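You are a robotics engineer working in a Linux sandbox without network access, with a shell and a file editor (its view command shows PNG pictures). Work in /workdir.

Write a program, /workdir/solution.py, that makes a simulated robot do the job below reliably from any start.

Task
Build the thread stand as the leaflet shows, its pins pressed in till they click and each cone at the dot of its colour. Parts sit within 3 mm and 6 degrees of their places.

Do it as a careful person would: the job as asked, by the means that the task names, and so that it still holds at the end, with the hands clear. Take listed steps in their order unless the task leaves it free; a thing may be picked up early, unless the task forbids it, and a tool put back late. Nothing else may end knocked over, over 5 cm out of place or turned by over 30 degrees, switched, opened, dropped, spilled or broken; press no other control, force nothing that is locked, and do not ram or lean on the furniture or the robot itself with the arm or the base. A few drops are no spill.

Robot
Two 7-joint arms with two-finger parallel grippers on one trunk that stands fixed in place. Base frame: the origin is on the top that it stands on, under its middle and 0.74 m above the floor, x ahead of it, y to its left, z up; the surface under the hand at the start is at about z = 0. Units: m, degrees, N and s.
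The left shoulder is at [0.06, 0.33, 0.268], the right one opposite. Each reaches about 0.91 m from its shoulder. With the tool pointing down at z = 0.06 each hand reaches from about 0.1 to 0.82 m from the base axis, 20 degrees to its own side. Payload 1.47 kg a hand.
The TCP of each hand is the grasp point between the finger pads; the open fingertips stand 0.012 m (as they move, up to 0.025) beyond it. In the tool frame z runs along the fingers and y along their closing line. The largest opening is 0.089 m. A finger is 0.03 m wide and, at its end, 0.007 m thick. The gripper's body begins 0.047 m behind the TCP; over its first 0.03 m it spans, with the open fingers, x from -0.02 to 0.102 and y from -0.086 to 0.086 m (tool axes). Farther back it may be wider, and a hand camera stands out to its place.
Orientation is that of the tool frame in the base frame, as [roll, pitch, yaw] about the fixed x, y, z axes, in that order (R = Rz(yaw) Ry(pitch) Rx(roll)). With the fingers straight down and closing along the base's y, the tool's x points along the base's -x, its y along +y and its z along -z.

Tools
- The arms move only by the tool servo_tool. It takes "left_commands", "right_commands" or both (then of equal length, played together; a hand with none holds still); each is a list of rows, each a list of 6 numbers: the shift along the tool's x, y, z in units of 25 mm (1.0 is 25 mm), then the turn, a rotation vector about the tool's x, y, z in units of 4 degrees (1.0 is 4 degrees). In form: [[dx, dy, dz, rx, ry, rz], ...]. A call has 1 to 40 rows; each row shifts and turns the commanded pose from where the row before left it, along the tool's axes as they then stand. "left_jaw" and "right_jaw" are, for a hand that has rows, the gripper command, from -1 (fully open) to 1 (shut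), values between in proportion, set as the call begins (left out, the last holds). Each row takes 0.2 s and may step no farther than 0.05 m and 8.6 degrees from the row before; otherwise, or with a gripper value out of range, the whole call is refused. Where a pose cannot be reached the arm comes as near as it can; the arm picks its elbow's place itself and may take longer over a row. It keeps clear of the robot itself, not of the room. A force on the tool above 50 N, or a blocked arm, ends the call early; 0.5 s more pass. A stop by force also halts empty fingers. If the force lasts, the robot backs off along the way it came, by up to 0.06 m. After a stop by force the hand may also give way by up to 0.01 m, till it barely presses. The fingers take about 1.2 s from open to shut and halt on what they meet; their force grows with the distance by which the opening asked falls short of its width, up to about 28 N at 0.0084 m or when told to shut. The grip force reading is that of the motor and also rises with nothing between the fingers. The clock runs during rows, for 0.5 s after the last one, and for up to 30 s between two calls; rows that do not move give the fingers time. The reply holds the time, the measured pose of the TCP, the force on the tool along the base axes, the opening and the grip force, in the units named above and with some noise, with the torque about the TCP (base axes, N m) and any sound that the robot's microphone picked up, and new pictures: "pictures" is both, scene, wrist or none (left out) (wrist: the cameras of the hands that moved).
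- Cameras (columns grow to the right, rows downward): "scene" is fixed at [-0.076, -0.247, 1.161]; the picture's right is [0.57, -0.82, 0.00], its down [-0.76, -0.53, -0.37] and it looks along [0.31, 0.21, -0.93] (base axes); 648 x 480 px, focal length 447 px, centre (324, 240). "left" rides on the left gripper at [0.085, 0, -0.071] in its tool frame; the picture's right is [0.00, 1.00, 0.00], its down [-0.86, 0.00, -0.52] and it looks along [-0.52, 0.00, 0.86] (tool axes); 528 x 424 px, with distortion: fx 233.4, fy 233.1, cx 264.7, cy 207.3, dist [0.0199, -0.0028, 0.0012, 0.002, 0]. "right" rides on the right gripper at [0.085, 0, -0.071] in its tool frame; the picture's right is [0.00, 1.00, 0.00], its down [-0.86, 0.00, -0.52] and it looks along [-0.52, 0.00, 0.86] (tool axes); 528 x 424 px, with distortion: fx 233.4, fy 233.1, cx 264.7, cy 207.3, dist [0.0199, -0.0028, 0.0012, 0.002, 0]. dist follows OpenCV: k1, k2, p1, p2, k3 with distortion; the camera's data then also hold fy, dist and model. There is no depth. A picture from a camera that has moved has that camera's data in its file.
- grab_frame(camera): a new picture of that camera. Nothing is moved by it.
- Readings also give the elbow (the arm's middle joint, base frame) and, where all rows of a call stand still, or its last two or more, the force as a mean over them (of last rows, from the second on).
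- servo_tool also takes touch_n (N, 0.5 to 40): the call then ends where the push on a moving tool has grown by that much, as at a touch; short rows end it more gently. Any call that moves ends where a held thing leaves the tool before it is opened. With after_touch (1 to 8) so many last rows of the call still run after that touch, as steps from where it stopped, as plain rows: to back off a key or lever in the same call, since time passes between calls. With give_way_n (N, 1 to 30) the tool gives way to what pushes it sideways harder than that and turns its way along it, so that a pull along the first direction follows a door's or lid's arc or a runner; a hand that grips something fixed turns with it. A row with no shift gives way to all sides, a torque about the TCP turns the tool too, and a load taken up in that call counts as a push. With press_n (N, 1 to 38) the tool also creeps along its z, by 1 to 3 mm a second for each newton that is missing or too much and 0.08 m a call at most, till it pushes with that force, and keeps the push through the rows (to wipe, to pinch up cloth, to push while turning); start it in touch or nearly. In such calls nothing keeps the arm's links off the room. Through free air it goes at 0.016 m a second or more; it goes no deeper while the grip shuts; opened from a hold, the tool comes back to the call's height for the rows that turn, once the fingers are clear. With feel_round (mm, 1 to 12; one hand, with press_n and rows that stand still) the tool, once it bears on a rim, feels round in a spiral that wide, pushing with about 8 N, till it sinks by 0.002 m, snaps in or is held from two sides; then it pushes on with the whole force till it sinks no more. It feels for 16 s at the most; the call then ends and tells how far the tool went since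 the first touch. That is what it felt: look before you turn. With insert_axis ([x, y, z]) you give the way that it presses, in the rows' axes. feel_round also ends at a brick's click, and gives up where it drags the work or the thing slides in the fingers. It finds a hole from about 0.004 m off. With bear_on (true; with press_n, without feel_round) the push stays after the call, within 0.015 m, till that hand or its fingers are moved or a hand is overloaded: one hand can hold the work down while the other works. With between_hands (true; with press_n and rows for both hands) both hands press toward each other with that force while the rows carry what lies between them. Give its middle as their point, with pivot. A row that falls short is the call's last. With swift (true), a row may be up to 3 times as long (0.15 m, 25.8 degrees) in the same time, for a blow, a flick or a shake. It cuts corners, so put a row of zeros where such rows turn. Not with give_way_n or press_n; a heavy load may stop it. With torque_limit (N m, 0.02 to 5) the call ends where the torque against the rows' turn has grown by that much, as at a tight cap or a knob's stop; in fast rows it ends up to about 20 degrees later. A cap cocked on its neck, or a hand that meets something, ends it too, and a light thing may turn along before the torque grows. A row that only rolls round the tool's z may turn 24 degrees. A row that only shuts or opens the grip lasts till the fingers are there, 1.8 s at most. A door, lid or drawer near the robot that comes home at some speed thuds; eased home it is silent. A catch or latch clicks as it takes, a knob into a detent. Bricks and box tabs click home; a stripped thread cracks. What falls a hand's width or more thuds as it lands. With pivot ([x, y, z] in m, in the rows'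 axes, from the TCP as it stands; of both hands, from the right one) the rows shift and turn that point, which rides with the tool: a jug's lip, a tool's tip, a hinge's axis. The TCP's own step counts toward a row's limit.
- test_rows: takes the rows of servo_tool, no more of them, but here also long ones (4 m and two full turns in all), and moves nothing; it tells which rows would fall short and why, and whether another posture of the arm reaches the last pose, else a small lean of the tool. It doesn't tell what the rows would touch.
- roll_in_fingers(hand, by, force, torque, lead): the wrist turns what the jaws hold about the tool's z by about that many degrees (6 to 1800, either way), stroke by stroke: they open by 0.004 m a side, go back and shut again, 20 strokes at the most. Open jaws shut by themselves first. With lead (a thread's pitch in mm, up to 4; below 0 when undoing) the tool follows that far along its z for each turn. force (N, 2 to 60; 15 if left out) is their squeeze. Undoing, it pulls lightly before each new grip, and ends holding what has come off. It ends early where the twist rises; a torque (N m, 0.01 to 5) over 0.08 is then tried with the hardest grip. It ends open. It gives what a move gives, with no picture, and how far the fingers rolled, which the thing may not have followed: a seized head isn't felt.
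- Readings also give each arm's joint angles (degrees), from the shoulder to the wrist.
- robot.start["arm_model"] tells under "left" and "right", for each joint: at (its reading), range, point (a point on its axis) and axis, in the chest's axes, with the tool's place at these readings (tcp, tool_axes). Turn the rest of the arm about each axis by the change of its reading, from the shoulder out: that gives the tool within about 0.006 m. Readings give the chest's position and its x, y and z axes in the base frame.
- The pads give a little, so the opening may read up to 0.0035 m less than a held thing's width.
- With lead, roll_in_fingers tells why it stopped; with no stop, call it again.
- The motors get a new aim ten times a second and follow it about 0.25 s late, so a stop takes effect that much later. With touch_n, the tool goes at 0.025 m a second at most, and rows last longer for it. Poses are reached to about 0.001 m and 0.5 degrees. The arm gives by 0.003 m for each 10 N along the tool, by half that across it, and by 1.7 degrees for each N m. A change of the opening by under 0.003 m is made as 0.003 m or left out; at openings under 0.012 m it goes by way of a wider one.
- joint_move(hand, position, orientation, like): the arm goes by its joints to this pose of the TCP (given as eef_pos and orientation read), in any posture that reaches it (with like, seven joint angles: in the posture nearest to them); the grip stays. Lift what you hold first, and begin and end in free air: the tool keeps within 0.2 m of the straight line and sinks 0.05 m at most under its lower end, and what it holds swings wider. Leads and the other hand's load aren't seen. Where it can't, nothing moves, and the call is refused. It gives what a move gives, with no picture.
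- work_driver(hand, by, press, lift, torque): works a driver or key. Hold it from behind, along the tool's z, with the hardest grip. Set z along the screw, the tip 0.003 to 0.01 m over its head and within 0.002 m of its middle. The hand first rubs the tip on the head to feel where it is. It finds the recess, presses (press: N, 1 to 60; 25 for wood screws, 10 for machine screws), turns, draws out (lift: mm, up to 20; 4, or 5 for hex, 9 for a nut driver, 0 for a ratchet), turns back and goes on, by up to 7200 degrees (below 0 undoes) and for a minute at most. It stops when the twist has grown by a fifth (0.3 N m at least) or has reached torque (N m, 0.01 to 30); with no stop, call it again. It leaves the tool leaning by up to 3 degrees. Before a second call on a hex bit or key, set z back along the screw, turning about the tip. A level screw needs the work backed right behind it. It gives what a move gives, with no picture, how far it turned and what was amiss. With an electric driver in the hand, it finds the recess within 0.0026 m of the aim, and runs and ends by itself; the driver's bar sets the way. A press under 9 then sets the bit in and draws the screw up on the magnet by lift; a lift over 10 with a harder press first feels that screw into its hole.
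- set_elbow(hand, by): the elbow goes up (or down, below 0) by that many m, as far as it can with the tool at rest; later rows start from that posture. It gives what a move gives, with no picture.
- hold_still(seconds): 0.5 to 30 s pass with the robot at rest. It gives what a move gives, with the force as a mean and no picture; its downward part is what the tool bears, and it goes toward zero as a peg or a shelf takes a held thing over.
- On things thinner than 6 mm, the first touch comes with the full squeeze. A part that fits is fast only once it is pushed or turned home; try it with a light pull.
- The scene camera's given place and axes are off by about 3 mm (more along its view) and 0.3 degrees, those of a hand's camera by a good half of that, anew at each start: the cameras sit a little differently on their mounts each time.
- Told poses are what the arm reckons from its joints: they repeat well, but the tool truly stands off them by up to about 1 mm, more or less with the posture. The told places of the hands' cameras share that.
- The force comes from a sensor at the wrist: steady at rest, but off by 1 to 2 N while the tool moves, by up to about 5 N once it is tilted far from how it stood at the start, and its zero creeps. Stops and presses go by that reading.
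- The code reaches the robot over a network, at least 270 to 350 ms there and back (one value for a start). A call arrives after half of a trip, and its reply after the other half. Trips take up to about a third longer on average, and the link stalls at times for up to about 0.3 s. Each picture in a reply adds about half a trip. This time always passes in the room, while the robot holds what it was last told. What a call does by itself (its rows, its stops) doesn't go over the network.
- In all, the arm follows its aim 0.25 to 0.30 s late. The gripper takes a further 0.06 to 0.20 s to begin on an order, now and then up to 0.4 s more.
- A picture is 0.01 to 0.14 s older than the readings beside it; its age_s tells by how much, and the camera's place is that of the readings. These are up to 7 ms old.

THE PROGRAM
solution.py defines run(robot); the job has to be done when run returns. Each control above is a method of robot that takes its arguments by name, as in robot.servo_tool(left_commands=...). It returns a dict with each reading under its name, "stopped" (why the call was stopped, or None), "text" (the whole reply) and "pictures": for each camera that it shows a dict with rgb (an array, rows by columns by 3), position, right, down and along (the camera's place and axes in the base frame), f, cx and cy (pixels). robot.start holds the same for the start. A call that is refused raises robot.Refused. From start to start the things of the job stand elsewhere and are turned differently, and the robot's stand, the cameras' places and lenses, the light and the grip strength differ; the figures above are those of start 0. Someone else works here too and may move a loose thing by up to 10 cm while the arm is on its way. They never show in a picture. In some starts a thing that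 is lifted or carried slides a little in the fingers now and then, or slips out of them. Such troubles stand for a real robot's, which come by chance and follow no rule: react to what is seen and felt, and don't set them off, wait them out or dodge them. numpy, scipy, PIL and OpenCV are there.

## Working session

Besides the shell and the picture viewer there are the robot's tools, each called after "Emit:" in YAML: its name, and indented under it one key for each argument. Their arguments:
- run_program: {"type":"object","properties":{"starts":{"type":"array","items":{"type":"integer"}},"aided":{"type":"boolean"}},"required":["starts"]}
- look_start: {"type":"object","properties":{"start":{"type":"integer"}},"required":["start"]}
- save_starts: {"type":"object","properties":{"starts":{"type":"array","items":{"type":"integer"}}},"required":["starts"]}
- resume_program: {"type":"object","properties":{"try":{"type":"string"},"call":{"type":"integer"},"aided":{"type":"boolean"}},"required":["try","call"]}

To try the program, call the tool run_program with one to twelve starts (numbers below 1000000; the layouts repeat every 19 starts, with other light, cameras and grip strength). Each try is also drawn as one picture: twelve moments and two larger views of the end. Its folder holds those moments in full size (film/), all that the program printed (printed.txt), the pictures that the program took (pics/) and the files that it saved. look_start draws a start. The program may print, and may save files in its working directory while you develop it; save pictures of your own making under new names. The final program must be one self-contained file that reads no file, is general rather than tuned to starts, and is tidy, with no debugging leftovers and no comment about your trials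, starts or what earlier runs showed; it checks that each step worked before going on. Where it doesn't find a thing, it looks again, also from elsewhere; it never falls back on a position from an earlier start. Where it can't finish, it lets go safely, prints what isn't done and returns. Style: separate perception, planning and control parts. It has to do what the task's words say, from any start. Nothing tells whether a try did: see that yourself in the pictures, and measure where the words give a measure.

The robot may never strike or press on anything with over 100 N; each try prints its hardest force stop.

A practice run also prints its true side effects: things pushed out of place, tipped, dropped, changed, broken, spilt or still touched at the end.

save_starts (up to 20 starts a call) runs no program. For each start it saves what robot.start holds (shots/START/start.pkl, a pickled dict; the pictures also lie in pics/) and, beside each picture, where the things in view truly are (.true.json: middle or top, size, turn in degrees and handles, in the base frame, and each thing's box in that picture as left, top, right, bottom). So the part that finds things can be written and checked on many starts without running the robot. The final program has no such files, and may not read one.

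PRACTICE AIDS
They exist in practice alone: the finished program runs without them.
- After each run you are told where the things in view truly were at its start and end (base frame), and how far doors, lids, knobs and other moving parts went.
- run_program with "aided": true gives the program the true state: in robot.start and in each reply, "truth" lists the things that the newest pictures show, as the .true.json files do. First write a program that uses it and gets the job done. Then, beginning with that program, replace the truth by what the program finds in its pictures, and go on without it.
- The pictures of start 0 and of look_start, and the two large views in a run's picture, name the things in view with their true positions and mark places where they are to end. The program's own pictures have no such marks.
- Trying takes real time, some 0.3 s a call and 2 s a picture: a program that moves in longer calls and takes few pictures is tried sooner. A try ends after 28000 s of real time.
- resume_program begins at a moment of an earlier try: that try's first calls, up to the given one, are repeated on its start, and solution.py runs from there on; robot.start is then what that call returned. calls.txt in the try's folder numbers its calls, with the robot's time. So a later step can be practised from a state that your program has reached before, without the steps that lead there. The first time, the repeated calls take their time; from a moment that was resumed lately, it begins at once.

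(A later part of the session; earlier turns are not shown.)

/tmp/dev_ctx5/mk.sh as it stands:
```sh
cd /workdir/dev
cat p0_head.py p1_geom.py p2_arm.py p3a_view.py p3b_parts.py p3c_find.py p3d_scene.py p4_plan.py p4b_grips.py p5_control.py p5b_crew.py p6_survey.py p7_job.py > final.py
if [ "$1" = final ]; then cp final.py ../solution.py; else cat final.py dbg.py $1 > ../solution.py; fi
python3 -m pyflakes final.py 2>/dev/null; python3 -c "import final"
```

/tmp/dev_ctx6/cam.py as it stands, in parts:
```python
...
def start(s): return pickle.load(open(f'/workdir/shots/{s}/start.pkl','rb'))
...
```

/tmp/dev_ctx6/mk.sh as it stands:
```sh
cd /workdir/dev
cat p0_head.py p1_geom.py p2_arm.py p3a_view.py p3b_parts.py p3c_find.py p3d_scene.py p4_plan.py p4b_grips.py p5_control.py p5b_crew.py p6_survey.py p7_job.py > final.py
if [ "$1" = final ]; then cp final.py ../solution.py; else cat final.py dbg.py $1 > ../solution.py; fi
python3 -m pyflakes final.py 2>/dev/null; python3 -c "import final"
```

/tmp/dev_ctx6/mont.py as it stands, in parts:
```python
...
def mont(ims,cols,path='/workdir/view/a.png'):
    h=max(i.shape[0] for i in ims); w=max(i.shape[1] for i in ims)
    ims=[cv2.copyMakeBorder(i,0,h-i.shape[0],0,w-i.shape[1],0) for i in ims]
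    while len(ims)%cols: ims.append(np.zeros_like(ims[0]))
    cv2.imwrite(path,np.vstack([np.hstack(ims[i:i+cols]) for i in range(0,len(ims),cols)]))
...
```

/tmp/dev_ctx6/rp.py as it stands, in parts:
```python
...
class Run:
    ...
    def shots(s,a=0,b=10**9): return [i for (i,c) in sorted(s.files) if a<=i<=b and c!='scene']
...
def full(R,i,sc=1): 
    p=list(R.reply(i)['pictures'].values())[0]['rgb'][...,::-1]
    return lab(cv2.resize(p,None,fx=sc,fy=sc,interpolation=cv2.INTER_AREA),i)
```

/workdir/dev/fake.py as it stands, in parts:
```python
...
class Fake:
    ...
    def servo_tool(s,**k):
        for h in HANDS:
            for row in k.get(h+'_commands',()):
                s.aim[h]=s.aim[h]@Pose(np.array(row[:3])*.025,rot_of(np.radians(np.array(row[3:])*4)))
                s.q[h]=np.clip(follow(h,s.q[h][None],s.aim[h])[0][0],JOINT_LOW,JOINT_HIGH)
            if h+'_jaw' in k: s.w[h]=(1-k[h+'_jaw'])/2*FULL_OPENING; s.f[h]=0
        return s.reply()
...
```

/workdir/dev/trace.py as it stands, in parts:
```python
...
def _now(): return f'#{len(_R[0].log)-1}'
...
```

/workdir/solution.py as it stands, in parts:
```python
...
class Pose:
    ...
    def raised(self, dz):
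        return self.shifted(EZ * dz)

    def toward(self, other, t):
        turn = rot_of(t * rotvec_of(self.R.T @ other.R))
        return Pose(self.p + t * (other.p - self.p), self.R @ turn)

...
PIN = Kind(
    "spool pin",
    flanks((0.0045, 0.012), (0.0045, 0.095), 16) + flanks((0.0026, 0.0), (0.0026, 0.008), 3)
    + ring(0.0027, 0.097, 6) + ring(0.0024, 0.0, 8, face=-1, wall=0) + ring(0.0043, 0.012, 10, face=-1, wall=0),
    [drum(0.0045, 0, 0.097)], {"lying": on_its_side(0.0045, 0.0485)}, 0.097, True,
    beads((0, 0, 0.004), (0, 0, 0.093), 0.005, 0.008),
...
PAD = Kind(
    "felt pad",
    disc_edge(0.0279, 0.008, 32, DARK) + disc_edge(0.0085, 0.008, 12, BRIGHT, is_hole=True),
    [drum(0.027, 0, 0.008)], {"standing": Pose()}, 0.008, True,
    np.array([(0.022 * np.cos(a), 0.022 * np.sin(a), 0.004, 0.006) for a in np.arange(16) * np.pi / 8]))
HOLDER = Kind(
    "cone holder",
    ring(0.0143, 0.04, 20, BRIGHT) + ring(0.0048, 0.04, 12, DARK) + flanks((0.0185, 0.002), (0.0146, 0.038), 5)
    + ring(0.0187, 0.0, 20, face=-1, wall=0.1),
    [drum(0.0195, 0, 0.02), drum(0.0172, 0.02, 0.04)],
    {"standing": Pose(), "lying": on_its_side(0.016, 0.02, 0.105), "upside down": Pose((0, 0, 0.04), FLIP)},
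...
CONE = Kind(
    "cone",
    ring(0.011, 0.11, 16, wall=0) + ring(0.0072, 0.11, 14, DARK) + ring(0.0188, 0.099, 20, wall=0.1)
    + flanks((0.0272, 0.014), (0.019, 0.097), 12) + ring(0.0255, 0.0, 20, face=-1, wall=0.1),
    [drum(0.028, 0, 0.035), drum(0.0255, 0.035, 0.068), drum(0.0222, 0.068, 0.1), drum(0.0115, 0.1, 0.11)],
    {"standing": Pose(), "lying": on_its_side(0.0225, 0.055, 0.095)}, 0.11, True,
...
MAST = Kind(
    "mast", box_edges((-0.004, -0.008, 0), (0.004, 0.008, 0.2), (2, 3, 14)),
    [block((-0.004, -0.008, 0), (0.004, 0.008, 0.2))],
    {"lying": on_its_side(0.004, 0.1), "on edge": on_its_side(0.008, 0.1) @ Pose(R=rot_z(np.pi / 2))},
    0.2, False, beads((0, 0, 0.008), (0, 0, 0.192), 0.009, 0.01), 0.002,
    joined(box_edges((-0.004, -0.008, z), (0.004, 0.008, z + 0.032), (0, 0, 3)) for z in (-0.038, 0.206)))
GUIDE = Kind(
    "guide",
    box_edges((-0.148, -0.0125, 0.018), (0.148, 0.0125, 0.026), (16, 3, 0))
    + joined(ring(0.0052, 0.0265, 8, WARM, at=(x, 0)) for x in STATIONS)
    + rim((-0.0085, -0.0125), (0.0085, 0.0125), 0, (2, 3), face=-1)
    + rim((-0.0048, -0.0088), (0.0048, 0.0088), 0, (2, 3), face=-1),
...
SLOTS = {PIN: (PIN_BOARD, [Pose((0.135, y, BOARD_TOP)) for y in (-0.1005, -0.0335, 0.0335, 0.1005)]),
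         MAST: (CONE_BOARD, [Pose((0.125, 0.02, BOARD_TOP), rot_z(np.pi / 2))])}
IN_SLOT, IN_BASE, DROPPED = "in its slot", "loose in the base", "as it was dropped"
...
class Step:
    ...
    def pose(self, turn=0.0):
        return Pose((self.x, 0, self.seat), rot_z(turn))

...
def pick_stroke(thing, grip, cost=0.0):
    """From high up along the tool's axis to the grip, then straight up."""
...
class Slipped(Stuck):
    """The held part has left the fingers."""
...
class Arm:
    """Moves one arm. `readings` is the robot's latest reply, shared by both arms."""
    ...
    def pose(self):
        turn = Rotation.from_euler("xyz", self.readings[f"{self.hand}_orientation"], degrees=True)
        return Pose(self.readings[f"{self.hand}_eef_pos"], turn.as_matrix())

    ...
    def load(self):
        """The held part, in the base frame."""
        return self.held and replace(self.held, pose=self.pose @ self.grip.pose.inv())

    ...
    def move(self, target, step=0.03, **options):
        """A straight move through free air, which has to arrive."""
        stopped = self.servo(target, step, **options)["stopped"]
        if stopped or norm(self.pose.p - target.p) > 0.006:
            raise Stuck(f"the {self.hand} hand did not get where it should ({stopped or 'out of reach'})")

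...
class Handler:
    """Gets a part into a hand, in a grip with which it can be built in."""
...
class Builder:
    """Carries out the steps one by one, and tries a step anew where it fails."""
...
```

View /workdir/view/a.png

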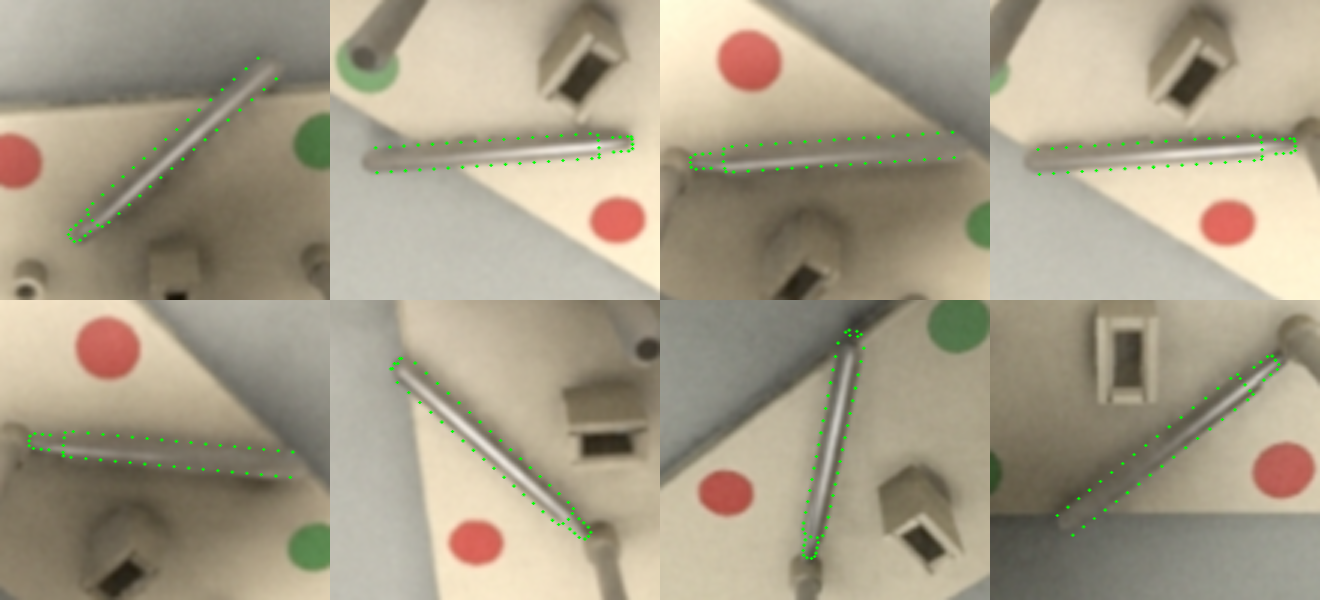

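```bash
cd /workdir/dev; cat > x4.py <<'E'
# ---- fault injection 4: natural-like slips at a high rate
_P={PIN:.4,PAD:.15,HOLDER:.2,CONE:.2,MAST:.7,GUIDE:.6}
_st={'mode':None,'n':0}
def _drop(arm,why):
    k={arm.hand+'_commands':[[0.]*6]*3}; w=arm.opening; r=arm.robot
    print('   . INJECT',_now(),why,arm.held.kind.name,arm.load.middle*1e3)
    r.servo_tool(**k,**{arm.hand+'_jaw':1-2*min(max(w+.007,arm.grip.hold.width+.004),.0889)/.0889})
    rep=r.servo_tool(**k,**{arm.hand+'_jaw':1-2*min(w+.012,.0889)/.0889}); arm.readings.update(rep); raise Slipped(arm)
_co=Builder.carry_out
def _carry(b,step): _st['n']=0; return _co(b,step)
Builder.carry_out=_carry
_take0=Handler.take
def _take(h,arm,stroke,thing):
    m=None
    if _rng.uniform()<_P[thing.kind]*(1 if _st['n']==0 else .25):
        m=_rng.choice(['lift','station','way','slide'],p=[.45,.25,.15,.15] if thing.kind in SLOTS and thing.rest==IN_SLOT else [.55,.28,.17,0])
    _st['n']+=1; _st['mode']=m; return _take0(h,arm,stroke,thing)
Handler.take=_take
_close0=Handler.close_on
def _close(h,arm,thing,grip):
    import sys
    m=_st['mode'] if sys._getframe(1).f_code.co_name=='take' else None
    if m=='slide':
        d=_rng.uniform(.6,1)*(thing.kind.height-.004-grip.hold.point[2]); arm.move(arm.aim.raised(d)); thing.pose=thing.pose.raised(d); print('   . INJECT',_now(),'slide',round(d*1e3))
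    _close0(h,arm,thing,grip)
    if m=='lift':
        h.scene.loose.remove(thing); arm.move(pick_stroke(thing,grip).poses[1].toward(pick_stroke(thing,grip).poses[2],_rng.uniform(.1,1)),step=.02)
        try: _drop(arm,'lift')
        except Slipped as e: raise _Late(e)
class _Late(Exception): pass
Handler.close_on=_close
def _take2(*a):
    try: return _take(*a)
    except _Late as e: raise e.args[0]
Handler.take=_take2
_sw=Arm.swing_to
def _swing(a,q):
    if a.held and _st['mode']=='way':
        _st['mode']=None; _sw(a,a.q+(q-a.q)*_rng.uniform(.1,1)); _drop(a,'way')
    return _sw(a,q)
Arm.swing_to=_swing
_al=Builder.align
def _align(b,arm,w,step,seat):
    if _st['mode']=='station':
        _st['mode']=None; arm.move(arm.aim.raised(-_rng.uniform(0,.026)),step=.01); _drop(arm,'station')
    return _al(b,arm,w,step,seat)
Builder.align=_align
_run0=_run
def _run(robot):
    global _rng
    _rng=np.random.default_rng(int(1e4*abs(robot.start['right_eef_pos'][1]+robot.start['left_eef_pos'][0]))+int(robot.start['pictures']['scene']['f']*100))
    _run0(robot)
E
cat trace.py x4.py > x4all.py; sh mk.sh x4all.py; cat tr.sh; cp ../solution.py sol020.py
```

```text
grep -v "sight_base\|begin \|post_watcher\|^  File\|^    \|^Trace\|^$\|^During\|truth #[0-9]* \[\]\| spot \|REFUSED\|<run_path>" /workdir/runs/$1/trace.txt | sed 's/^   \. //; s/spool //g; s/ (stopped in.*//; s/overlocking //' | cut -c1-${2:-130}
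```

Emit:
run_program:
  starts: [100,101,102,103,104,105,106,107,108,109,110,111]
  aided: true

```text
start 100: the program ran to its end; ended at 1608 s after 680 calls; force stops 0; side effects: none; picture: runs/020_start100/film.png
truly, at the start (base frame, m): thread stand base middle [0.273, -0.044, 0.024], turned 15.0 degrees; felt pad middle [0.245, 0.32, 0.013], turned -90.0 degrees; cone holder middle [0.42, 0.365, 0.029], turned -90.0 degrees; blue overlocking cone middle [0.266, -0.428, 0.064], turned 119.0 degrees; felt pad middle [0.245, 0.21, 0.013], turned -90.0 degrees; cone holder middle [0.451, 0.505, 0.02], turned 170.0 degrees; green overlocking cone middle [0.356, -0.443, 0.064], turned -107.0 degrees; felt pad middle [0.333, 0.32, 0.013], turned -90.0 degrees; cone holder middle [0.42, 0.231, 0.029], turned -90.0 degrees; red overlocking cone middle [0.228, -0.186, 0.022], turned 0.0 degrees; felt pad middle [0.333, 0.21, 0.013], turned -90.0 degrees; cone holder middle [0.42, 0.164, 0.029], turned -90.0 degrees; yellow overlocking cone middle [0.386, -0.301, 0.064], turned -9.0 degrees; guide mast middle [0.49, -0.385, 0.109], turned -90.0 degrees; thread guide middle [0.365, -0.506, 0.023], turned 0.0 degrees; spool pin middle [0.5, 0.365, 0.057], turned -90.0 degrees
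truly, at the end (base frame, m): thread stand base middle [0.272, -0.041, 0.024], turned 14.0 degrees; felt pad middle [0.401, -0.004, 0.021], turned -141.0 degrees; blue overlocking cone middle [0.141, -0.066, 0.08], turned -171.0 degrees; felt pad middle [0.139, -0.066, 0.021], turned 61.0 degrees; green overlocking cone middle [0.218, -0.049, 0.08], turned -53.0 degrees; felt pad middle [0.324, -0.022, 0.021], turned -153.0 degrees; red overlocking cone middle [0.325, -0.022, 0.08], turned -158.0 degrees; felt pad middle [0.217, -0.048, 0.021], turned -157.0 degrees; yellow overlocking cone middle [0.402, -0.004, 0.08], turned 30.0 degrees; guide mast middle [0.27, -0.035, 0.117], turned -167.0 degrees; thread guide middle [0.27, -0.035, 0.214], turned -166.0 degrees; thread stand leaflet middle [0.64, 0.325, 0.133], turned -90.0 degrees; cone board middle [0.365, -0.405, 0.02], turned -90.0 degrees; pin board middle [0.363, 0.264, 0.019], turned -90.0 degrees
cone 4: the cone has slipped out of the right hand
mast: it does not go in
guide: the guide has slipped out of the right hand
The thread stand is built. cpu 134

start 101: the program ran to its end; ended at 446 s after 184 calls; force stops 0; side effects: none; picture: runs/020_start101/film.png
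truly, at the start (base frame, m): thread stand base middle [0.278, -0.123, 0.024], turned 79.0 degrees; felt pad middle [0.245, 0.27, 0.013], turned -90.0 degrees; cone holder middle [0.42, 0.315, 0.029], turned -90.0 degrees; blue overlocking cone middle [0.104, -0.479, 0.055], turned 7.0 degrees; felt pad middle [0.245, 0.16, 0.013], turned -90.0 degrees; cone holder middle [0.42, 0.248, 0.029], turned -90.0 degrees; green overlocking cone middle [0.308, -0.47, 0.064], turned 109.0 degrees; felt pad middle [0.333, 0.27, 0.013], turned -90.0 degrees; cone holder middle [0.428, 0.399, 0.02], turned 160.0 degrees; red overlocking cone middle [0.265, -0.365, 0.064], turned -90.0 degrees; felt pad middle [0.333, 0.16, 0.013], turned -90.0 degrees; cone holder middle [0.42, 0.114, 0.029], turned -90.0 degrees; yellow overlocking cone middle [0.396, -0.414, 0.064], turned -13.0 degrees; guide mast middle [0.49, -0.435, 0.109], turned -90.0 degrees; thread guide middle [0.365, -0.556, 0.023], turned 0.0 degrees; spool pin middle [0.5, 0.315, 0.057], turned -90.0 degrees
truly, at the end (base frame, m): thread stand base middle [0.278, -0.123, 0.024], turned 79.0 degrees; felt pad middle [0.245, 0.27, 0.013], turned -90.0 degrees; cone holder middle [0.42, 0.315, 0.029], turned -90.0 degrees; blue overlocking cone middle [0.104, -0.479, 0.055], turned 7.0 degrees; felt pad middle [0.245, 0.16, 0.013], turned -90.0 degrees; cone holder middle [0.42, 0.248, 0.029], turned -90.0 degrees; green overlocking cone middle [0.308, -0.47, 0.064], turned 109.0 degrees; felt pad middle [0.333, 0.27, 0.013], turned -90.0 degrees; cone holder middle [0.428, 0.399, 0.02], turned 160.0 degrees; red overlocking cone middle [0.265, -0.365, 0.064], turned -90.0 degrees; felt pad middle [0.333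, 0.16, 0.013], turned -90.0 degrees; cone holder middle [0.42, 0.114, 0.029], turned -90.0 degrees; yellow overlocking cone middle [0.396, -0.414, 0.064], turned -13.0 degrees; guide mast middle [0.49, -0.435, 0.109], turned -90.0 degrees; thread guide middle [0.365, -0.556, 0.023], turned 0.0 degrees; spool pin middle [0.303, 0.052, 0.005], turned 79.0 degrees
spool pin 4: neither hand can get at the spool pin
spool pin 4: neither hand can get at the spool pin
spool pin 4: neither hand can get at the spool pin
Giving up: 10 attempts at the spool pin 4 have failed. Not done: spool pin 4, felt pad 1, felt pad 2, felt pad cpu 96

start 102: the program ran to its end; ended at 1275 s after 568 calls; force stops 0; side effects: none; picture: runs/020_start102/film.png
truly, at the start (base frame, m): thread stand base middle [0.246, 0.03, 0.024], turned -157.0 degrees; felt pad middle [0.245, 0.37, 0.013], turned -90.0 degrees; cone holder middle [0.497, 0.489, 0.02], turned 92.0 degrees; blue overlocking cone middle [0.226, -0.355, 0.064], turned -154.0 degrees; felt pad middle [0.245, 0.26, 0.013], turned -90.0 degrees; cone holder middle [0.42, 0.348, 0.029], turned -90.0 degrees; green overlocking cone middle [0.375, -0.365, 0.064], turned -90.0 degrees; felt pad middle [0.333, 0.37, 0.013], turned -90.0 degrees; cone holder middle [0.42, 0.281, 0.029], turned -90.0 degrees; red overlocking cone middle [0.265, -0.265, 0.064], turned -90.0 degrees; felt pad middle [0.333, 0.26, 0.013], turned -90.0 degrees; cone holder middle [0.42, 0.214, 0.029], turned -90.0 degrees; yellow overlocking cone middle [0.354, -0.267, 0.064], turned 132.0 degrees; guide mast middle [0.49, -0.335, 0.109], turned -90.0 degrees; thread guide middle [0.365, -0.456, 0.023], turned 0.0 degrees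; spool pin middle [0.5, 0.415, 0.057], turned -90.0 degrees
truly, at the end (base frame, m): thread stand base middle [0.246, 0.03, 0.024], turned -157.0 degrees; felt pad middle [0.198, 0.004, 0.021], turned -163.0 degrees; blue overlocking cone middle [0.375, 0.077, 0.08], turned 48.0 degrees; felt pad middle [0.299, 0.047, 0.021], turned 128.0 degrees; green overlocking cone middle [0.3, 0.047, 0.08], turned -8.0 degrees; felt pad middle [0.123, -0.028, 0.021], turned -44.0 degrees; red overlocking cone middle [0.198, 0.004, 0.08], turned 128.0 degrees; felt pad middle [0.373, 0.078, 0.021], turned -129.0 degrees; yellow overlocking cone middle [0.125, -0.028, 0.08], turned 175.0 degrees; guide mast middle [0.249, 0.024, 0.117], turned 23.0 degrees; thread guide middle [0.248, 0.024, 0.214], turned 22.0 degrees; thread stand leaflet middle [0.64, 0.375, 0.133], turned -90.0 degrees; cone board middle [0.365, -0.355, 0.02], turned -90.0 degrees; pin board middle [0.366, 0.315, 0.019], turned -90.0 degrees
cone 3: the cone has slipped out of the right hand
mast: the mast has slipped out of the right hand
guide: the guide has slipped out of the right hand
The thread stand is built. cpu 85

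start 103: the program ran to its end; ended at 505 s after 191 calls; force stops 0; side effects: none; picture: runs/020_start103/film.png
truly, at the start (base frame, m): thread stand base middle [0.294, 0.09, 0.024], turned 160.0 degrees; felt pad middle [0.245, 0.52, 0.013], turned -90.0 degrees; cone holder middle [0.438, 0.634, 0.02], turned -2.0 degrees; blue overlocking cone middle [0.086, -0.166, 0.055], turned 67.0 degrees; felt pad middle [0.245, 0.41, 0.013], turned -90.0 degrees; cone holder middle [0.42, 0.498, 0.029], turned -90.0 degrees; green overlocking cone middle [0.293, -0.244, 0.064], turned -3.0 degrees; felt pad middle [0.333, 0.52, 0.013], turned -90.0 degrees; cone holder middle [0.42, 0.431, 0.029], turned -90.0 degrees; red overlocking cone middle [0.265, -0.115, 0.064], turned -90.0 degrees; felt pad middle [0.333, 0.41, 0.013], turned -90.0 degrees; cone holder middle [0.42, 0.364, 0.029], turned -90.0 degrees; yellow overlocking cone middle [0.374, -0.168, 0.064], turned -165.0 degrees; guide mast middle [0.49, -0.185, 0.109], turned -90.0 degrees; thread guide middle [0.365, -0.306, 0.023], turned 0.0 degrees; spool pin middle [0.5, 0.565, 0.057], turned -90.0 degrees
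truly, at the end (base frame, m): thread stand base middle [0.294, 0.09, 0.024], turned 160.0 degrees; felt pad middle [0.245, 0.52, 0.013], turned -90.0 degrees; cone holder middle [0.438, 0.634, 0.02], turned -2.0 degrees; blue overlocking cone middle [0.086, -0.166, 0.055], turned 67.0 degrees; felt pad middle [0.245, 0.41, 0.013], turned -90.0 degrees; cone holder middle [0.42, 0.498, 0.029], turned -90.0 degrees; green overlocking cone middle [0.293, -0.244, 0.064], turned -3.0 degrees; felt pad middle [0.333, 0.52, 0.013], turned -90.0 degrees; cone holder middle [0.42, 0.431, 0.029], turned -90.0 degrees; red overlocking cone middle [0.265, -0.115, 0.064], turned -90.0 degrees; felt pad middle [0.333, 0.41, 0.013], turned -90.0 degrees; cone holder middle [0.42, 0.364, 0.029], turned -90.0 degrees; yellow overlocking cone middle [0.374, -0.168, 0.064], turned -165.0 degrees; guide mast middle [0.49, -0.185, 0.109], turned -90.0 degrees; thread guide middle [0.365, -0.306, 0.023], turned 0.0 degrees; spool pin middle [0.3, 0.272, 0.005], turned 171.0 degrees
spool pin 3: the left hand did not get where it should (stopped in row 6 (left hand): the force on the tool ch
spool pin 3: the left hand did not get where it should (stopped in row 4 (left hand): the force on the tool ch
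spool pin 3: the left hand did not get where it should (stopped in row 4 (left hand): the force on the tool ch
Giving up: 10 attempts at the spool pin 3 have failed. Not done: spool pin 3, spool pin 4, felt pad 1, felt pa cpu 27

start 104: the program ran to its end; ended at 1174 s after 535 calls; force stops 0; side effects: none; picture: runs/020_start104/film.png
truly, at the start (base frame, m): thread stand base middle [0.304, 0.101, 0.024], turned 150.0 degrees; felt pad middle [0.245, 0.52, 0.013], turned -90.0 degrees; cone holder middle [0.455, 0.663, 0.02], turned 150.0 degrees; blue overlocking cone middle [0.109, -0.162, 0.055], turned -82.0 degrees; felt pad middle [0.245, 0.41, 0.013], turned -90.0 degrees; cone holder middle [0.42, 0.498, 0.029], turned -90.0 degrees; green overlocking cone middle [0.348, -0.218, 0.064], turned 98.0 degrees; felt pad middle [0.333, 0.52, 0.013], turned -90.0 degrees; cone holder middle [0.42, 0.431, 0.029], turned -90.0 degrees; red overlocking cone middle [0.265, -0.115, 0.064], turned -90.0 degrees; felt pad middle [0.333, 0.41, 0.013], turned -90.0 degrees; cone holder middle [0.42, 0.364, 0.029], turned -90.0 degrees; yellow overlocking cone middle [0.375, -0.115, 0.064], turned -90.0 degrees; guide mast middle [0.49, -0.185, 0.109], turned -90.0 degrees; thread guide middle [0.318, -0.334, 0.022], turned 156.0 degrees; spool pin middle [0.5, 0.565, 0.057], turned -90.0 degrees
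truly, at the end (base frame, m): thread stand base middle [0.304, 0.101, 0.024], turned 150.0 degrees; felt pad middle [0.253, 0.123, 0.021], turned 178.0 degrees; blue overlocking cone middle [0.421, 0.028, 0.08], turned 70.0 degrees; felt pad middle [0.349, 0.068, 0.021], turned 85.0 degrees; green overlocking cone middle [0.349, 0.07, 0.08], turned 137.0 degrees; felt pad middle [0.183, 0.163, 0.021], turned 140.0 degrees; red overlocking cone middle [0.254, 0.123, 0.08], turned -39.0 degrees; felt pad middle [0.418, 0.03, 0.021], turned -163.0 degrees; yellow overlocking cone middle [0.185, 0.162, 0.08], turned -39.0 degrees; guide mast middle [0.301, 0.095, 0.117], turned 150.0 degrees; thread guide middle [0.301, 0.096, 0.214], turned 150.0 degrees; pin board middle [0.366, 0.467, 0.019], turned -90.0 degrees
cone holder 2: the cone holder has slipped out of the left hand
cone 2: the cone has slipped out of the right hand
guide: the guide has slipped out of the right hand
The thread stand is built. cpu 79

start 105: the program ran to its end; ended at 930 s after 411 calls; force stops 0; side effects: none; picture: runs/020_start105/film.png
truly, at the start (base frame, m): thread stand base middle [0.254, -0.017, 0.024], turned -150.0 degrees; felt pad middle [0.195, 0.37, 0.013], turned -90.0 degrees; cone holder middle [0.442, 0.54, 0.02], turned 70.0 degrees; blue overlocking cone middle [0.201, -0.393, 0.064], turned 175.0 degrees; felt pad middle [0.195, 0.26, 0.013], turned -90.0 degrees; cone holder middle [0.37, 0.348, 0.029], turned -90.0 degrees; green overlocking cone middle [0.288, -0.382, 0.064], turned 29.0 degrees; felt pad middle [0.283, 0.37, 0.013], turned -90.0 degrees; cone holder middle [0.367, 0.497, 0.02], turned 133.0 degrees; felt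 pad middle [0.283, 0.26, 0.013], turned -90.0 degrees; cone holder middle [0.37, 0.214, 0.029], turned -90.0 degrees; yellow overlocking cone middle [0.331, -0.28, 0.064], turned -41.0 degrees; guide mast middle [0.436, -0.339, 0.109], turned -91.0 degrees; thread guide middle [0.309, -0.458, 0.023], turned -1.0 degrees; spool pin middle [0.45, 0.415, 0.057], turned -90.0 degrees; spool pin middle [0.45, 0.348, 0.057], turned -90.0 degrees
truly, at the end (base frame, m): thread stand base middle [0.254, -0.017, 0.024], turned -150.0 degrees; felt pad middle [0.209, -0.049, 0.021], turned 36.0 degrees; cone holder middle [0.484, 0.383, 0.041], turned -58.0 degrees; blue overlocking cone middle [0.201, -0.393, 0.064], turned 175.0 degrees; felt pad middle [0.305, 0.005, 0.021], turned 124.0 degrees; cone holder middle [0.305, 0.005, 0.049], turned -141.0 degrees; green overlocking cone middle [0.288, -0.382, 0.064], turned 29.0 degrees; felt pad middle [0.14, -0.089, 0.021], turned -180.0 degrees; cone holder middle [0.21, -0.049, 0.049], turned 49.0 degrees; red overlocking cone middle [0.175, -0.264, 0.064], turned -28.0 degrees; felt pad middle [0.373, 0.045, 0.021], turned -119.0 degrees; cone holder middle [0.375, 0.045, 0.049], turned -105.0 degrees; yellow overlocking cone middle [0.331, -0.28, 0.064], turned -41.0 degrees; guide mast middle [0.436, -0.339, 0.109], turned -91.0 degrees; thread guide middle [0.309, -0.458, 0.023], turned -1.0 degrees; spool pin middle [0.139, -0.089, 0.067], turned -175.0 degrees
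cone holder 4: neither hand can get at the cone holder
cone holder 4: neither hand can get at the cone holder
cone holder 4: neither hand can get at the cone holder
Giving up: 10 attempts at the cone holder 4 have failed. Not done: cone holder 4, cone 1, cone 2, cone 3, cone cpu 67

start 106: the program ran to its end; ended at 5607 s after 2275 calls; force stops 0; side effects: none; picture: runs/020_start106/film.png
truly, at the start (base frame, m): thread stand base middle [0.25, -0.121, 0.024], turned -98.0 degrees; felt pad middle [0.245, 0.27, 0.013], turned -90.0 degrees; cone holder middle [0.449, 0.408, 0.02], turned 10.0 degrees; blue overlocking cone middle [0.245, -0.482, 0.064], turned 124.0 degrees; felt pad middle [0.245, 0.16, 0.013], turned -90.0 degrees; cone holder middle [0.42, 0.248, 0.029], turned -90.0 degrees; green overlocking cone middle [0.339, -0.487, 0.064], turned -164.0 degrees; felt pad middle [0.333, 0.27, 0.013], turned -90.0 degrees; cone holder middle [0.42, 0.181, 0.029], turned -90.0 degrees; red overlocking cone middle [0.265, -0.365, 0.064], turned -90.0 degrees; felt pad middle [0.333, 0.16, 0.013], turned -90.0 degrees; cone holder middle [0.42, 0.114, 0.029], turned -90.0 degrees; yellow overlocking cone middle [0.412, -0.355, 0.064], turned 25.0 degrees; guide mast middle [0.49, -0.435, 0.109], turned -90.0 degrees; thread guide middle [0.275, -0.576, 0.022], turned -171.0 degrees; spool pin middle [0.5, 0.315, 0.057], turned -90.0 degrees
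truly, at the end (base frame, m): thread stand base middle [0.25, -0.121, 0.024], turned -98.0 degrees; felt pad middle [0.244, 0.27, 0.013], turned -90.0 degrees; cone holder middle [0.449, 0.408, 0.02], turned 10.0 degrees; blue overlocking cone middle [0.245, -0.482, 0.064], turned 124.0 degrees; felt pad middle [0.244, 0.16, 0.013], turned -90.0 degrees; cone holder middle [0.419, 0.248, 0.029], turned -90.0 degrees; green overlocking cone middle [0.339, -0.487, 0.064], turned -164.0 degrees; felt pad middle [0.332, 0.27, 0.013], turned -90.0 degrees; cone holder middle [0.419, 0.181, 0.029], turned -90.0 degrees; red overlocking cone middle [0.265, -0.365, 0.064], turned -90.0 degrees; felt pad middle [0.332, 0.16, 0.013], turned -90.0 degrees; cone holder middle [0.419, 0.114, 0.029], turned -90.0 degrees; yellow overlocking cone middle [0.412, -0.355, 0.064], turned 25.0 degrees; guide mast middle [0.49, -0.435, 0.109], turned -90.0 degrees; thread guide middle [0.275, -0.576, 0.022], turned -171.0 degrees; spool pin middle [0.247, -0.177, 0.066], turned -167.0 degrees
spool pin 4: the left hand did not get where it should (out of reach)
spool pin 4: the left hand did not get where it should (out of reach)
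spool pin 4: the fingers did not close on the spool pin
Giving up: no spool pin is to be seen. Not done: spool pin 4, felt pad 1, felt pad 2, felt pad 3, felt pad 4,  cpu 718

start 107: the program ran to its end; ended at 1115 s after 519 calls; force stops 0; side effects: none; picture: runs/020_start107/film.png
truly, at the start (base frame, m): thread stand base middle [0.274, -0.051, 0.024], turned -164.0 degrees; felt pad middle [0.195, 0.37, 0.013], turned -90.0 degrees; cone holder middle [0.392, 0.494, 0.02], turned -148.0 degrees; blue overlocking cone middle [0.17, -0.332, 0.064], turned 0.0 degrees; felt pad middle [0.195, 0.26, 0.013], turned -90.0 degrees; cone holder middle [0.37, 0.348, 0.029], turned -90.0 degrees; green overlocking cone middle [0.288, -0.365, 0.064], turned 8.0 degrees; felt pad middle [0.283, 0.37, 0.013], turned -90.0 degrees; cone holder middle [0.37, 0.281, 0.029], turned -90.0 degrees; felt pad middle [0.283, 0.26, 0.013], turned -90.0 degrees; cone holder middle [0.37, 0.214, 0.029], turned -90.0 degrees; yellow overlocking cone middle [0.356, -0.259, 0.064], turned -151.0 degrees; guide mast middle [0.44, -0.33, 0.109], turned -89.0 degrees; thread guide middle [0.318, -0.45, 0.023], turned 1.0 degrees; spool pin middle [0.45, 0.415, 0.057], turned -90.0 degrees; spool pin middle [0.45, 0.348, 0.057], turned -90.0 degrees
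truly, at the end (base frame, m): thread stand base middle [0.274, -0.051, 0.024], turned -164.0 degrees; felt pad middle [0.224, -0.072, 0.021], turned 146.0 degrees; blue overlocking cone middle [0.404, -0.019, 0.08], turned -84.0 degrees; felt pad middle [0.329, -0.041, 0.021], turned 152.0 degrees; green overlocking cone middle [0.327, -0.041, 0.08], turned 43.0 degrees; felt pad middle [0.146, -0.093, 0.021], turned 153.0 degrees; red overlocking cone middle [0.222, -0.071, 0.08], turned 68.0 degrees; felt pad middle [0.405, -0.02, 0.021], turned -96.0 degrees; yellow overlocking cone middle [0.146, -0.092, 0.08], turned -94.0 degrees; guide mast middle [0.276, -0.056, 0.117], turned 16.0 degrees; thread guide middle [0.276, -0.056, 0.214], turned 16.0 degrees; thread stand leaflet middle [0.595, 0.388, 0.133], turned -91.0 degrees; pin board middle [0.316, 0.315, 0.019], turned -90.0 degrees; cone board middle [0.316, -0.349, 0.02], turned -89.0 degrees
cone holder 2: the fingers did not close on the cone holder
cone holder 3: the cone holder has slipped out of the left hand
guide: the guide has slipped out of the right hand
The thread stand is built. cpu 67

start 108: the program ran to its end; ended at 1234 s after 555 calls; force stops 0; side effects: none; picture: runs/020_start108/film.png
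truly, at the start (base frame, m): thread stand base middle [0.31, -0.17, 0.024], turned -90.0 degrees; felt pad middle [0.245, 0.22, 0.013], turned -90.0 degrees; cone holder middle [0.421, 0.351, 0.02], turned -51.0 degrees; blue overlocking cone middle [0.099, -0.497, 0.055], turned -132.0 degrees; felt pad middle [0.245, 0.11, 0.013], turned -90.0 degrees; cone holder middle [0.42, 0.198, 0.029], turned -90.0 degrees; green overlocking cone middle [0.325, -0.52, 0.064], turned 3.0 degrees; felt pad middle [0.333, 0.22, 0.013], turned -90.0 degrees; cone holder middle [0.42, 0.131, 0.029], turned -90.0 degrees; red overlocking cone middle [0.227, -0.401, 0.064], turned -68.0 degrees; felt pad middle [0.333, 0.11, 0.013], turned -90.0 degrees; cone holder middle [0.42, 0.064, 0.029], turned -90.0 degrees; yellow overlocking cone middle [0.349, -0.416, 0.064], turned -148.0 degrees; guide mast middle [0.49, -0.485, 0.109], turned -90.0 degrees; thread guide middle [0.365, -0.606, 0.023], turned 0.0 degrees; spool pin middle [0.5, 0.265, 0.057], turned -90.0 degrees
truly, at the end (base frame, m): thread stand base middle [0.31, -0.17, 0.024], turned -90.0 degrees; felt pad middle [0.316, -0.305, 0.021], turned 33.0 degrees; blue overlocking cone middle [0.316, -0.036, 0.08], turned 158.0 degrees; felt pad middle [0.316, -0.116, 0.021], turned -136.0 degrees; green overlocking cone middle [0.316, -0.116, 0.08], turned 49.0 degrees; felt pad middle [0.315, -0.225, 0.021], turned -161.0 degrees; red overlocking cone middle [0.317, -0.225, 0.08], turned 142.0 degrees; felt pad middle [0.315, -0.035, 0.021], turned -120.0 degrees; yellow overlocking cone middle [0.316, -0.305, 0.08], turned -118.0 degrees; guide mast middle [0.316, -0.17, 0.117], turned -90.0 degrees; thread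 guide middle [0.316, -0.17, 0.214], turned 90.0 degrees; thread stand leaflet middle [0.64, 0.225, 0.133], turned -90.0 degrees; pin board middle [0.363, 0.165, 0.019], turned -90.0 degrees
cone holder 4: the cone holder has slipped out of the left hand
mast: the mast has slipped out of the right hand
guide: the guide has slipped out of the right hand
The thread stand is built. cpu 81

start 109: the program ran to its end; ended at 1602 s after 671 calls; force stops 0; side effects: none; picture: runs/020_start109/film.png
truly, at the start (base frame, m): thread stand base middle [0.252, -0.008, 0.024], turned 133.0 degrees; felt pad middle [0.245, 0.37, 0.013], turned -90.0 degrees; cone holder middle [0.484, 0.499, 0.02], turned 126.0 degrees; blue overlocking cone middle [0.237, -0.389, 0.064], turned 17.0 degrees; felt pad middle [0.245, 0.26, 0.013], turned -90.0 degrees; cone holder middle [0.42, 0.348, 0.029], turned -90.0 degrees; green overlocking cone middle [0.335, -0.375, 0.064], turned 46.0 degrees; felt pad middle [0.333, 0.37, 0.013], turned -90.0 degrees; cone holder middle [0.42, 0.281, 0.029], turned -90.0 degrees; red overlocking cone middle [0.252, -0.259, 0.064], turned -87.0 degrees; felt pad middle [0.333, 0.26, 0.013], turned -90.0 degrees; cone holder middle [0.42, 0.214, 0.029], turned -90.0 degrees; yellow overlocking cone middle [0.346, -0.277, 0.064], turned 74.0 degrees; guide mast middle [0.481, -0.315, 0.109], turned -87.0 degrees; thread guide middle [0.266, -0.468, 0.022], turned 12.0 degrees; spool pin middle [0.5, 0.415, 0.057], turned -90.0 degrees
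truly, at the end (base frame, m): thread stand base middle [0.252, -0.008, 0.024], turned 133.0 degrees; felt pad middle [0.211, 0.028, 0.021], turned -176.0 degrees; blue overlocking cone middle [0.34, -0.109, 0.08], turned -127.0 degrees; felt pad middle [0.285, -0.052, 0.021], turned 110.0 degrees; green overlocking cone middle [0.285, -0.051, 0.08], turned 80.0 degrees; felt pad middle [0.156, 0.086, 0.021], turned -137.0 degrees; red overlocking cone middle [0.211, 0.028, 0.08], turned -36.0 degrees; felt pad middle [0.341, -0.11, 0.021], turned -115.0 degrees; yellow overlocking cone middle [0.155, 0.086, 0.08], turned 147.0 degrees; guide mast middle [0.248, -0.012, 0.117], turned 134.0 degrees; thread guide middle [0.248, -0.012, 0.214], turned 135.0 degrees; cone board middle [0.358, -0.343, 0.02], turned -87.0 degrees
cone 3: the right hand did not get where it should (stopped in row 5 (right hand): the held thing left the too
mast: the mast has slipped out of the right hand
guide: the guide has slipped out of the right hand
The thread stand is built. cpu 211

start 110: the program ran to its end; ended at 1324 s after 611 calls; force stops 0; side effects: none; picture: runs/020_start110/film.png
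truly, at the start (base frame, m): thread stand base middle [0.293, 0.103, 0.024], turned 171.0 degrees; felt pad middle [0.245, 0.52, 0.013], turned -90.0 degrees; cone holder middle [0.461, 0.662, 0.02], turned 76.0 degrees; blue overlocking cone middle [0.091, -0.181, 0.055], turned 112.0 degrees; felt pad middle [0.245, 0.41, 0.013], turned -90.0 degrees; cone holder middle [0.42, 0.498, 0.029], turned -90.0 degrees; green overlocking cone middle [0.375, -0.215, 0.064], turned -90.0 degrees; felt pad middle [0.333, 0.52, 0.013], turned -90.0 degrees; cone holder middle [0.42, 0.431, 0.029], turned -90.0 degrees; red overlocking cone middle [0.18, -0.002, 0.022], turned 84.0 degrees; felt pad middle [0.333, 0.41, 0.013], turned -90.0 degrees; cone holder middle [0.42, 0.364, 0.029], turned -90.0 degrees; yellow overlocking cone middle [0.395, -0.095, 0.064], turned 131.0 degrees; guide mast middle [0.49, -0.185, 0.109], turned -90.0 degrees; thread guide middle [0.365, -0.306, 0.023], turned 0.0 degrees; spool pin middle [0.5, 0.565, 0.057], turned -90.0 degrees
truly, at the end (base frame, m): thread stand base middle [0.293, 0.103, 0.024], turned 171.0 degrees; felt pad middle [0.238, 0.106, 0.021], turned -159.0 degrees; blue overlocking cone middle [0.426, 0.077, 0.08], turned -157.0 degrees; felt pad middle [0.347, 0.089, 0.021], turned 106.0 degrees; green overlocking cone middle [0.345, 0.088, 0.08], turned -58.0 degrees; felt pad middle [0.159, 0.118, 0.021], turned 161.0 degrees; red overlocking cone middle [0.238, 0.105, 0.08], turned 126.0 degrees; felt pad middle [0.425, 0.077, 0.021], turned -160.0 degrees; yellow overlocking cone middle [0.161, 0.117, 0.08], turned -177.0 degrees; guide mast middle [0.292, 0.097, 0.117], turned -9.0 degrees; thread guide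 middle [0.292, 0.097, 0.214], turned -9.0 degrees; pin board middle [0.363, 0.465, 0.019], turned -90.0 degrees
mast: the mast has slipped out of the right hand
guide: the guide has slipped out of the right hand
guide: the guide has slipped out of the right hand
The thread stand is built. cpu 81

start 111: the program ran to its end; ended at 1995 s after 923 calls; force stops 0; side effects: none; picture: runs/020_start111/film.png
truly, at the start (base frame, m): thread stand base middle [0.26, -0.172, 0.024], turned 85.0 degrees; felt pad middle [0.245, 0.22, 0.013], turned -90.0 degrees; cone holder middle [0.47, 0.386, 0.02], turned 67.0 degrees; blue overlocking cone middle [0.231, -0.529, 0.064], turned 43.0 degrees; felt pad middle [0.245, 0.11, 0.013], turned -90.0 degrees; cone holder middle [0.42, 0.198, 0.029], turned -90.0 degrees; green overlocking cone middle [0.347, -0.536, 0.064], turned 89.0 degrees; felt pad middle [0.333, 0.22, 0.013], turned -90.0 degrees; cone holder middle [0.42, 0.131, 0.029], turned -90.0 degrees; red overlocking cone middle [0.23, -0.419, 0.064], turned -79.0 degrees; felt pad middle [0.333, 0.11, 0.013], turned -90.0 degrees; cone holder middle [0.42, 0.064, 0.029], turned -90.0 degrees; yellow overlocking cone middle [0.339, -0.403, 0.064], turned 25.0 degrees; guide mast middle [0.49, -0.485, 0.109], turned -90.0 degrees; thread guide middle [0.365, -0.606, 0.023], turned 0.0 degrees; spool pin middle [0.5, 0.265, 0.057], turned -90.0 degrees
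truly, at the end (base frame, m): thread stand base middle [0.262, -0.037, 0.028], turned 27.0 degrees; felt pad middle [0.378, 0.03, 0.029], turned 55.0 degrees; cone holder middle [0.379, 0.03, 0.057], turned 14.0 degrees; blue overlocking cone middle [0.231, -0.529, 0.064], turned 43.0 degrees; felt pad middle [0.211, -0.058, 0.024], turned -148.0 degrees; cone holder middle [0.307, -0.006, 0.055], turned 60.0 degrees; green overlocking cone middle [0.347, -0.536, 0.064], turned 89.0 degrees; felt pad middle [0.308, -0.007, 0.027], turned -104.0 degrees; cone holder middle [0.138, -0.094, 0.05], turned 12.0 degrees; red overlocking cone middle [0.23, -0.419, 0.064], turned -79.0 degrees; felt pad middle [0.14, -0.094, 0.022], turned 176.0 degrees; cone holder middle [0.21, -0.057, 0.052], turned -91.0 degrees; yellow overlocking cone middle [0.339, -0.403, 0.064], turned 25.0 degrees; guide mast middle [0.49, -0.485, 0.109], turned -90.0 degrees; thread guide middle [0.365, -0.606, 0.023], turned 0.0 degrees; spool pin middle [0.379, 0.03, 0.074], turned 145.0 degrees
cone holder 4: neither hand can get at the cone holder
cone holder 4: neither hand can get at the cone holder
cone holder 4: neither hand can get at the cone holder
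Giving up: 10 attempts at the cone holder 4 have failed. Not done: cone holder 4, cone 1, cone 2, cone 3, cone cpu 179
```

```bash
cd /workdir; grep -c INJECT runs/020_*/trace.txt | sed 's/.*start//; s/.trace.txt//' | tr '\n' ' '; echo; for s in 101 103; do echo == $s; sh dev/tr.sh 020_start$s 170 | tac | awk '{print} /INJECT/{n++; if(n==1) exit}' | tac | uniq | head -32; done
```

```text
100:7 101:2 102:7 103:0 104:5 105:4 106:2 107:3 108:5 109:8 110:9 111:6 
== 101
INJECT #153 station pin [297.6   9.7 108.8]
pin 4: the pin has slipped out of the left hand
#157 feel_to 20N left 0.4 z 0.1635 F[-0.2, -0.5, 0.2] w0.0268
#158 feel_to 20N left -1.2 z 0.1504 F[-0.7, 0.4, -0.9] w0.0888
#168 sight pin/as [295.8   4.9  65.8] s0.95/43 d [-2.8 -4.9  0.2] up1.00 TRUE[1.2 5.1 7.2] t1
#169 sight pin/as [296.1   5.4  66.5] s0.91/86 d [0.3 0.5 0.7] up1.00 TRUE[0.9 4.6 6.5] t1
#170 feel_to 5N left 0.2 z 0.0822 F[-0.2, -0.4, 0.5] w0.0276
#170 take pin/as [297.1   7.5  66.6] s0.91/43 d [1.  2.1 0.1]
#171 close_on left w0.0088 g22.8 lean 0 hold [ 0.  0. 52.] play 0.018
pin 4: the pin has slipped out of the left hand
#182 confirm 2v hint pin/ly [296.9  53.    9. ] s0.91/0 -> pin/ly [311.1  52.3  19.2] s0.53/92
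pin 4: neither hand can get at the pin
Giving up: 10 attempts at the pin 4 have failed. Not done: pin 4, felt pad 1, felt pad 2, felt pad 3, felt pad 4, cone holder 1, cone holder 2, cone holder 3, cone holder
== 103
#0 spot_fixture pin board [366.1 464.9   0. ]
#0 spot_fixture cone board [ 364.6 -206.5    0. ]
#0 spot_fixture base [292.8  82.    0. ]
#12 fit_mount 4 views [-1.5  0.2 -1.6] [-0.4  2.1 -0.5] s0.96 base [292.5  83.5   0.4]
#23 fit_mount 4 views [ 0.2 -0.7 -2.2] [-1.   4.2  1.5] s0.85 base [292.2  83.4   0.5]
#29 adjust_board pin board [365.3 464.    0. ]
#35 adjust_board cone board [ 364.6 -205.4    0. ]
#37 sight pin/in [501.  363.2  57.5] s0.96/32 d [ 0.8 -0.3 -0. ] up1.00
#38 sight pin/in [501.1 363.   57.4] s0.94/64 d [ 0.1 -0.2 -0.1] up1.00
#39 feel_to 5N left -0.5 z 0.0724 F[-0.1, 0.1, -0.2] w0.0272
#39 take pin/in [501.5 362.7  57.8] s0.90/28 d [ 0.4 -0.3  0.4]
#40 close_on left w0.0087 g26.4 lean 0 hold [ 0.  0. 52.] play 0.018
#52 refit_held pin d[ 1.8 -0.1 -1.1] r[-0.9 -1.  -0. ] foot[1.  0.6 1.2] s0.69/120
#55 feel_to 5N left 7.1 z 0.0849 F[-0.1, 0.0, -1.4] w0.0087
#56 feel_to 14N left 19.2 z 0.0802 F[-1.2, 0.3, 0.1] w0.0087 click
#59 sight_built pin 2v d[-1.2  1.6 -1.4] tilt 2.0 s0.85/102
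pin 1: done
#61 sight pin/in [500.9 430.4  57.5] s0.90/32 d [ 0.6 -0.   0. ] up1.00
#62 sight pin/in [501.  430.3  57.4] s0.88/64 d [ 0.1 -0.2 -0.1] up1.00
#63 feel_to 5N left 0.0 z 0.0729 F[-0.2, 0.0, -0.1] w0.0269
#63 take pin/in [501.7 429.9  57.7] s0.92/29 d [ 0.7 -0.3  0.4]
#64 close_on left w0.0087 g26.7 lean 0 hold [ 0.  0. 52.] play 0.018
#75 refit_held pin d[ 1.5  0.8 -1.4] r[ 0.  -0.7  0. ] foot[0.7 0.8 1.4] s0.75/125
#78 feel_to 5N left 6.7 z 0.0848 F[0.3, -0.5, -4.5] w0.0087
#79 feel_to 14N left 19.4 z 0.0804 F[-1.2, -1.1, -0.8] w0.0087 click
#82 sight_built pin 2v d[-0.8  1.6 -1.4] tilt 2.0 s0.79/104
pin 2: done
#84 sight pin/in [500.7 497.2  57.5] s0.87/32 d [ 0.4 -0.2 -0. ] up1.00
#85 sight pin/in [501.1 497.1  57.3] s0.85/64 d [ 0.4 -0.1 -0.2] up1.00
#86 feel_to 5N left -0.1 z 0.0727 F[-0.2, 0.1, -0.1] w0.0269
#86 take pin/in [501.7 496.8  57.6] s0.94/28 d [ 0.6 -0.3  0.3]
#87 close_on left w0.0087 g26.6 lean 0 hold [ 0.  0. 52.] play 0.018
```

```bash
cd /workdir; sh dev/tr.sh 020_start103 150 | sed -n 33,62p; cd dev; ./py <<'E'
from rp import *
R=Run('020_start103'); S=R.shots(88,135); print(S)
A=[full(R,i,.75) for i in S[:4]]
R=Run('020_start101'); S=R.shots(156,184); print(S)
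mont(A+[full(R,i,.75) for i in (168,170,180,182) if i in S],4)
E
```

```text
#98 refit_held pin d[-0.1  0.8 -0.4] r[ 0.2  0.6 -0. ] foot[0.7 0.2 0.4] s0.68/124 TRUE[-0.5  1.4  0.3] t0
#101 feel_to 5N left 7.0 z 0.0860 F[-0.1, -0.9, -2.8] w0.0087
#102 feel_to 14N left 21.5 z 0.0825 F[-0.1, -0.5, -5.7] w0.0087
#103 feel_to 26N left 9.3 z 0.0703 F[-9.3, 3.4, 17.1] w0.0087 click
pin 3: the left hand did not get where it should (out of reach)
#106 feel_to 20N left 0.0 z 0.1629 F[-0.2, -0.1, -0.4] w0.0269 click
#107 feel_to 20N left -0.6 z 0.1513 F[0.1, -0.1, -0.3] w0.0888
#109 sight pin/in [500.7 564.5  57.5] s0.74/32 d [ 0.3  0.  -0. ] up1.00 TRUE[-0.7  0.5 -0.5] t0
#110 sight pin/in [500.9 564.5  57.5] s0.77/64 d [0.2 0.1 0. ] up1.00 TRUE[-0.9  0.5 -0.5] t0
#111 feel_to 5N left -0.1 z 0.0729 F[-0.3, 0.1, -0.3] w0.0269 click
#111 take pin/in [501.9 564.6  57.5] s0.98/29 d [ 1.  0. -0.]
#112 close_on left w0.0087 g26.5 lean 0 hold [ 0.  0. 52.] play 0.018
#116 feel_to 5N left 11.7 z 0.0806 F[-0.7, 0.3, 0.6] w0.0087 click
#117 feel_to 20N left -0.4 z 0.2010 F[-0.3, 0.2, -0.8] w0.0087 click
#117 gauge hold [-0.   0.  51.7]
pin 3: the left hand did not get where it should
#121 feel_to 20N left -0.5 z 0.1980 F[-0.4, 0.2, -0.9] w0.0087 click
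#123 feel_to 5N left 12.1 z 0.0807 F[-0.5, 0.5, 0.5] w0.0087 click
#124 feel_to 20N left 0.0 z 0.2007 F[-0.5, -0.1, -1.1] w0.0087 click
#124 gauge hold [-0.   0.  51.8]
pin 3: the left hand did not get where it should
#128 feel_to 20N left -0.3 z 0.1979 F[-0.3, -0.1, -1.1] w0.0087 click
#130 feel_to 5N left 11.8 z 0.0805 F[-0.6, 0.2, 0.5] w0.0087 click
#131 feel_to 20N left 0.1 z 0.2004 F[-0.6, -0.2, -0.9] w0.0087 click
#131 gauge hold [-0.  -0.  51.6]
pin 3: the left hand did not get where it should
#135 feel_to 20N left -0.3 z 0.1974 F[-0.4, 0.0, -0.9] w0.0087 click
#137 feel_to 5N left 11.4 z 0.0799 F[-0.8, 0.0, 0.4] w0.0087 click
#138 feel_to 20N left -0.5 z 0.2004 F[-0.4, 0.0, -0.8] w0.0087 click
#138 gauge hold [-0. -0. 51.]
[90, 93, 94, 95, 96, 97, 98, 105, 109, 110, 111, 119, 126, 133]
[164, 166, 168, 169, 170, 176, 178, 180, 182]
```

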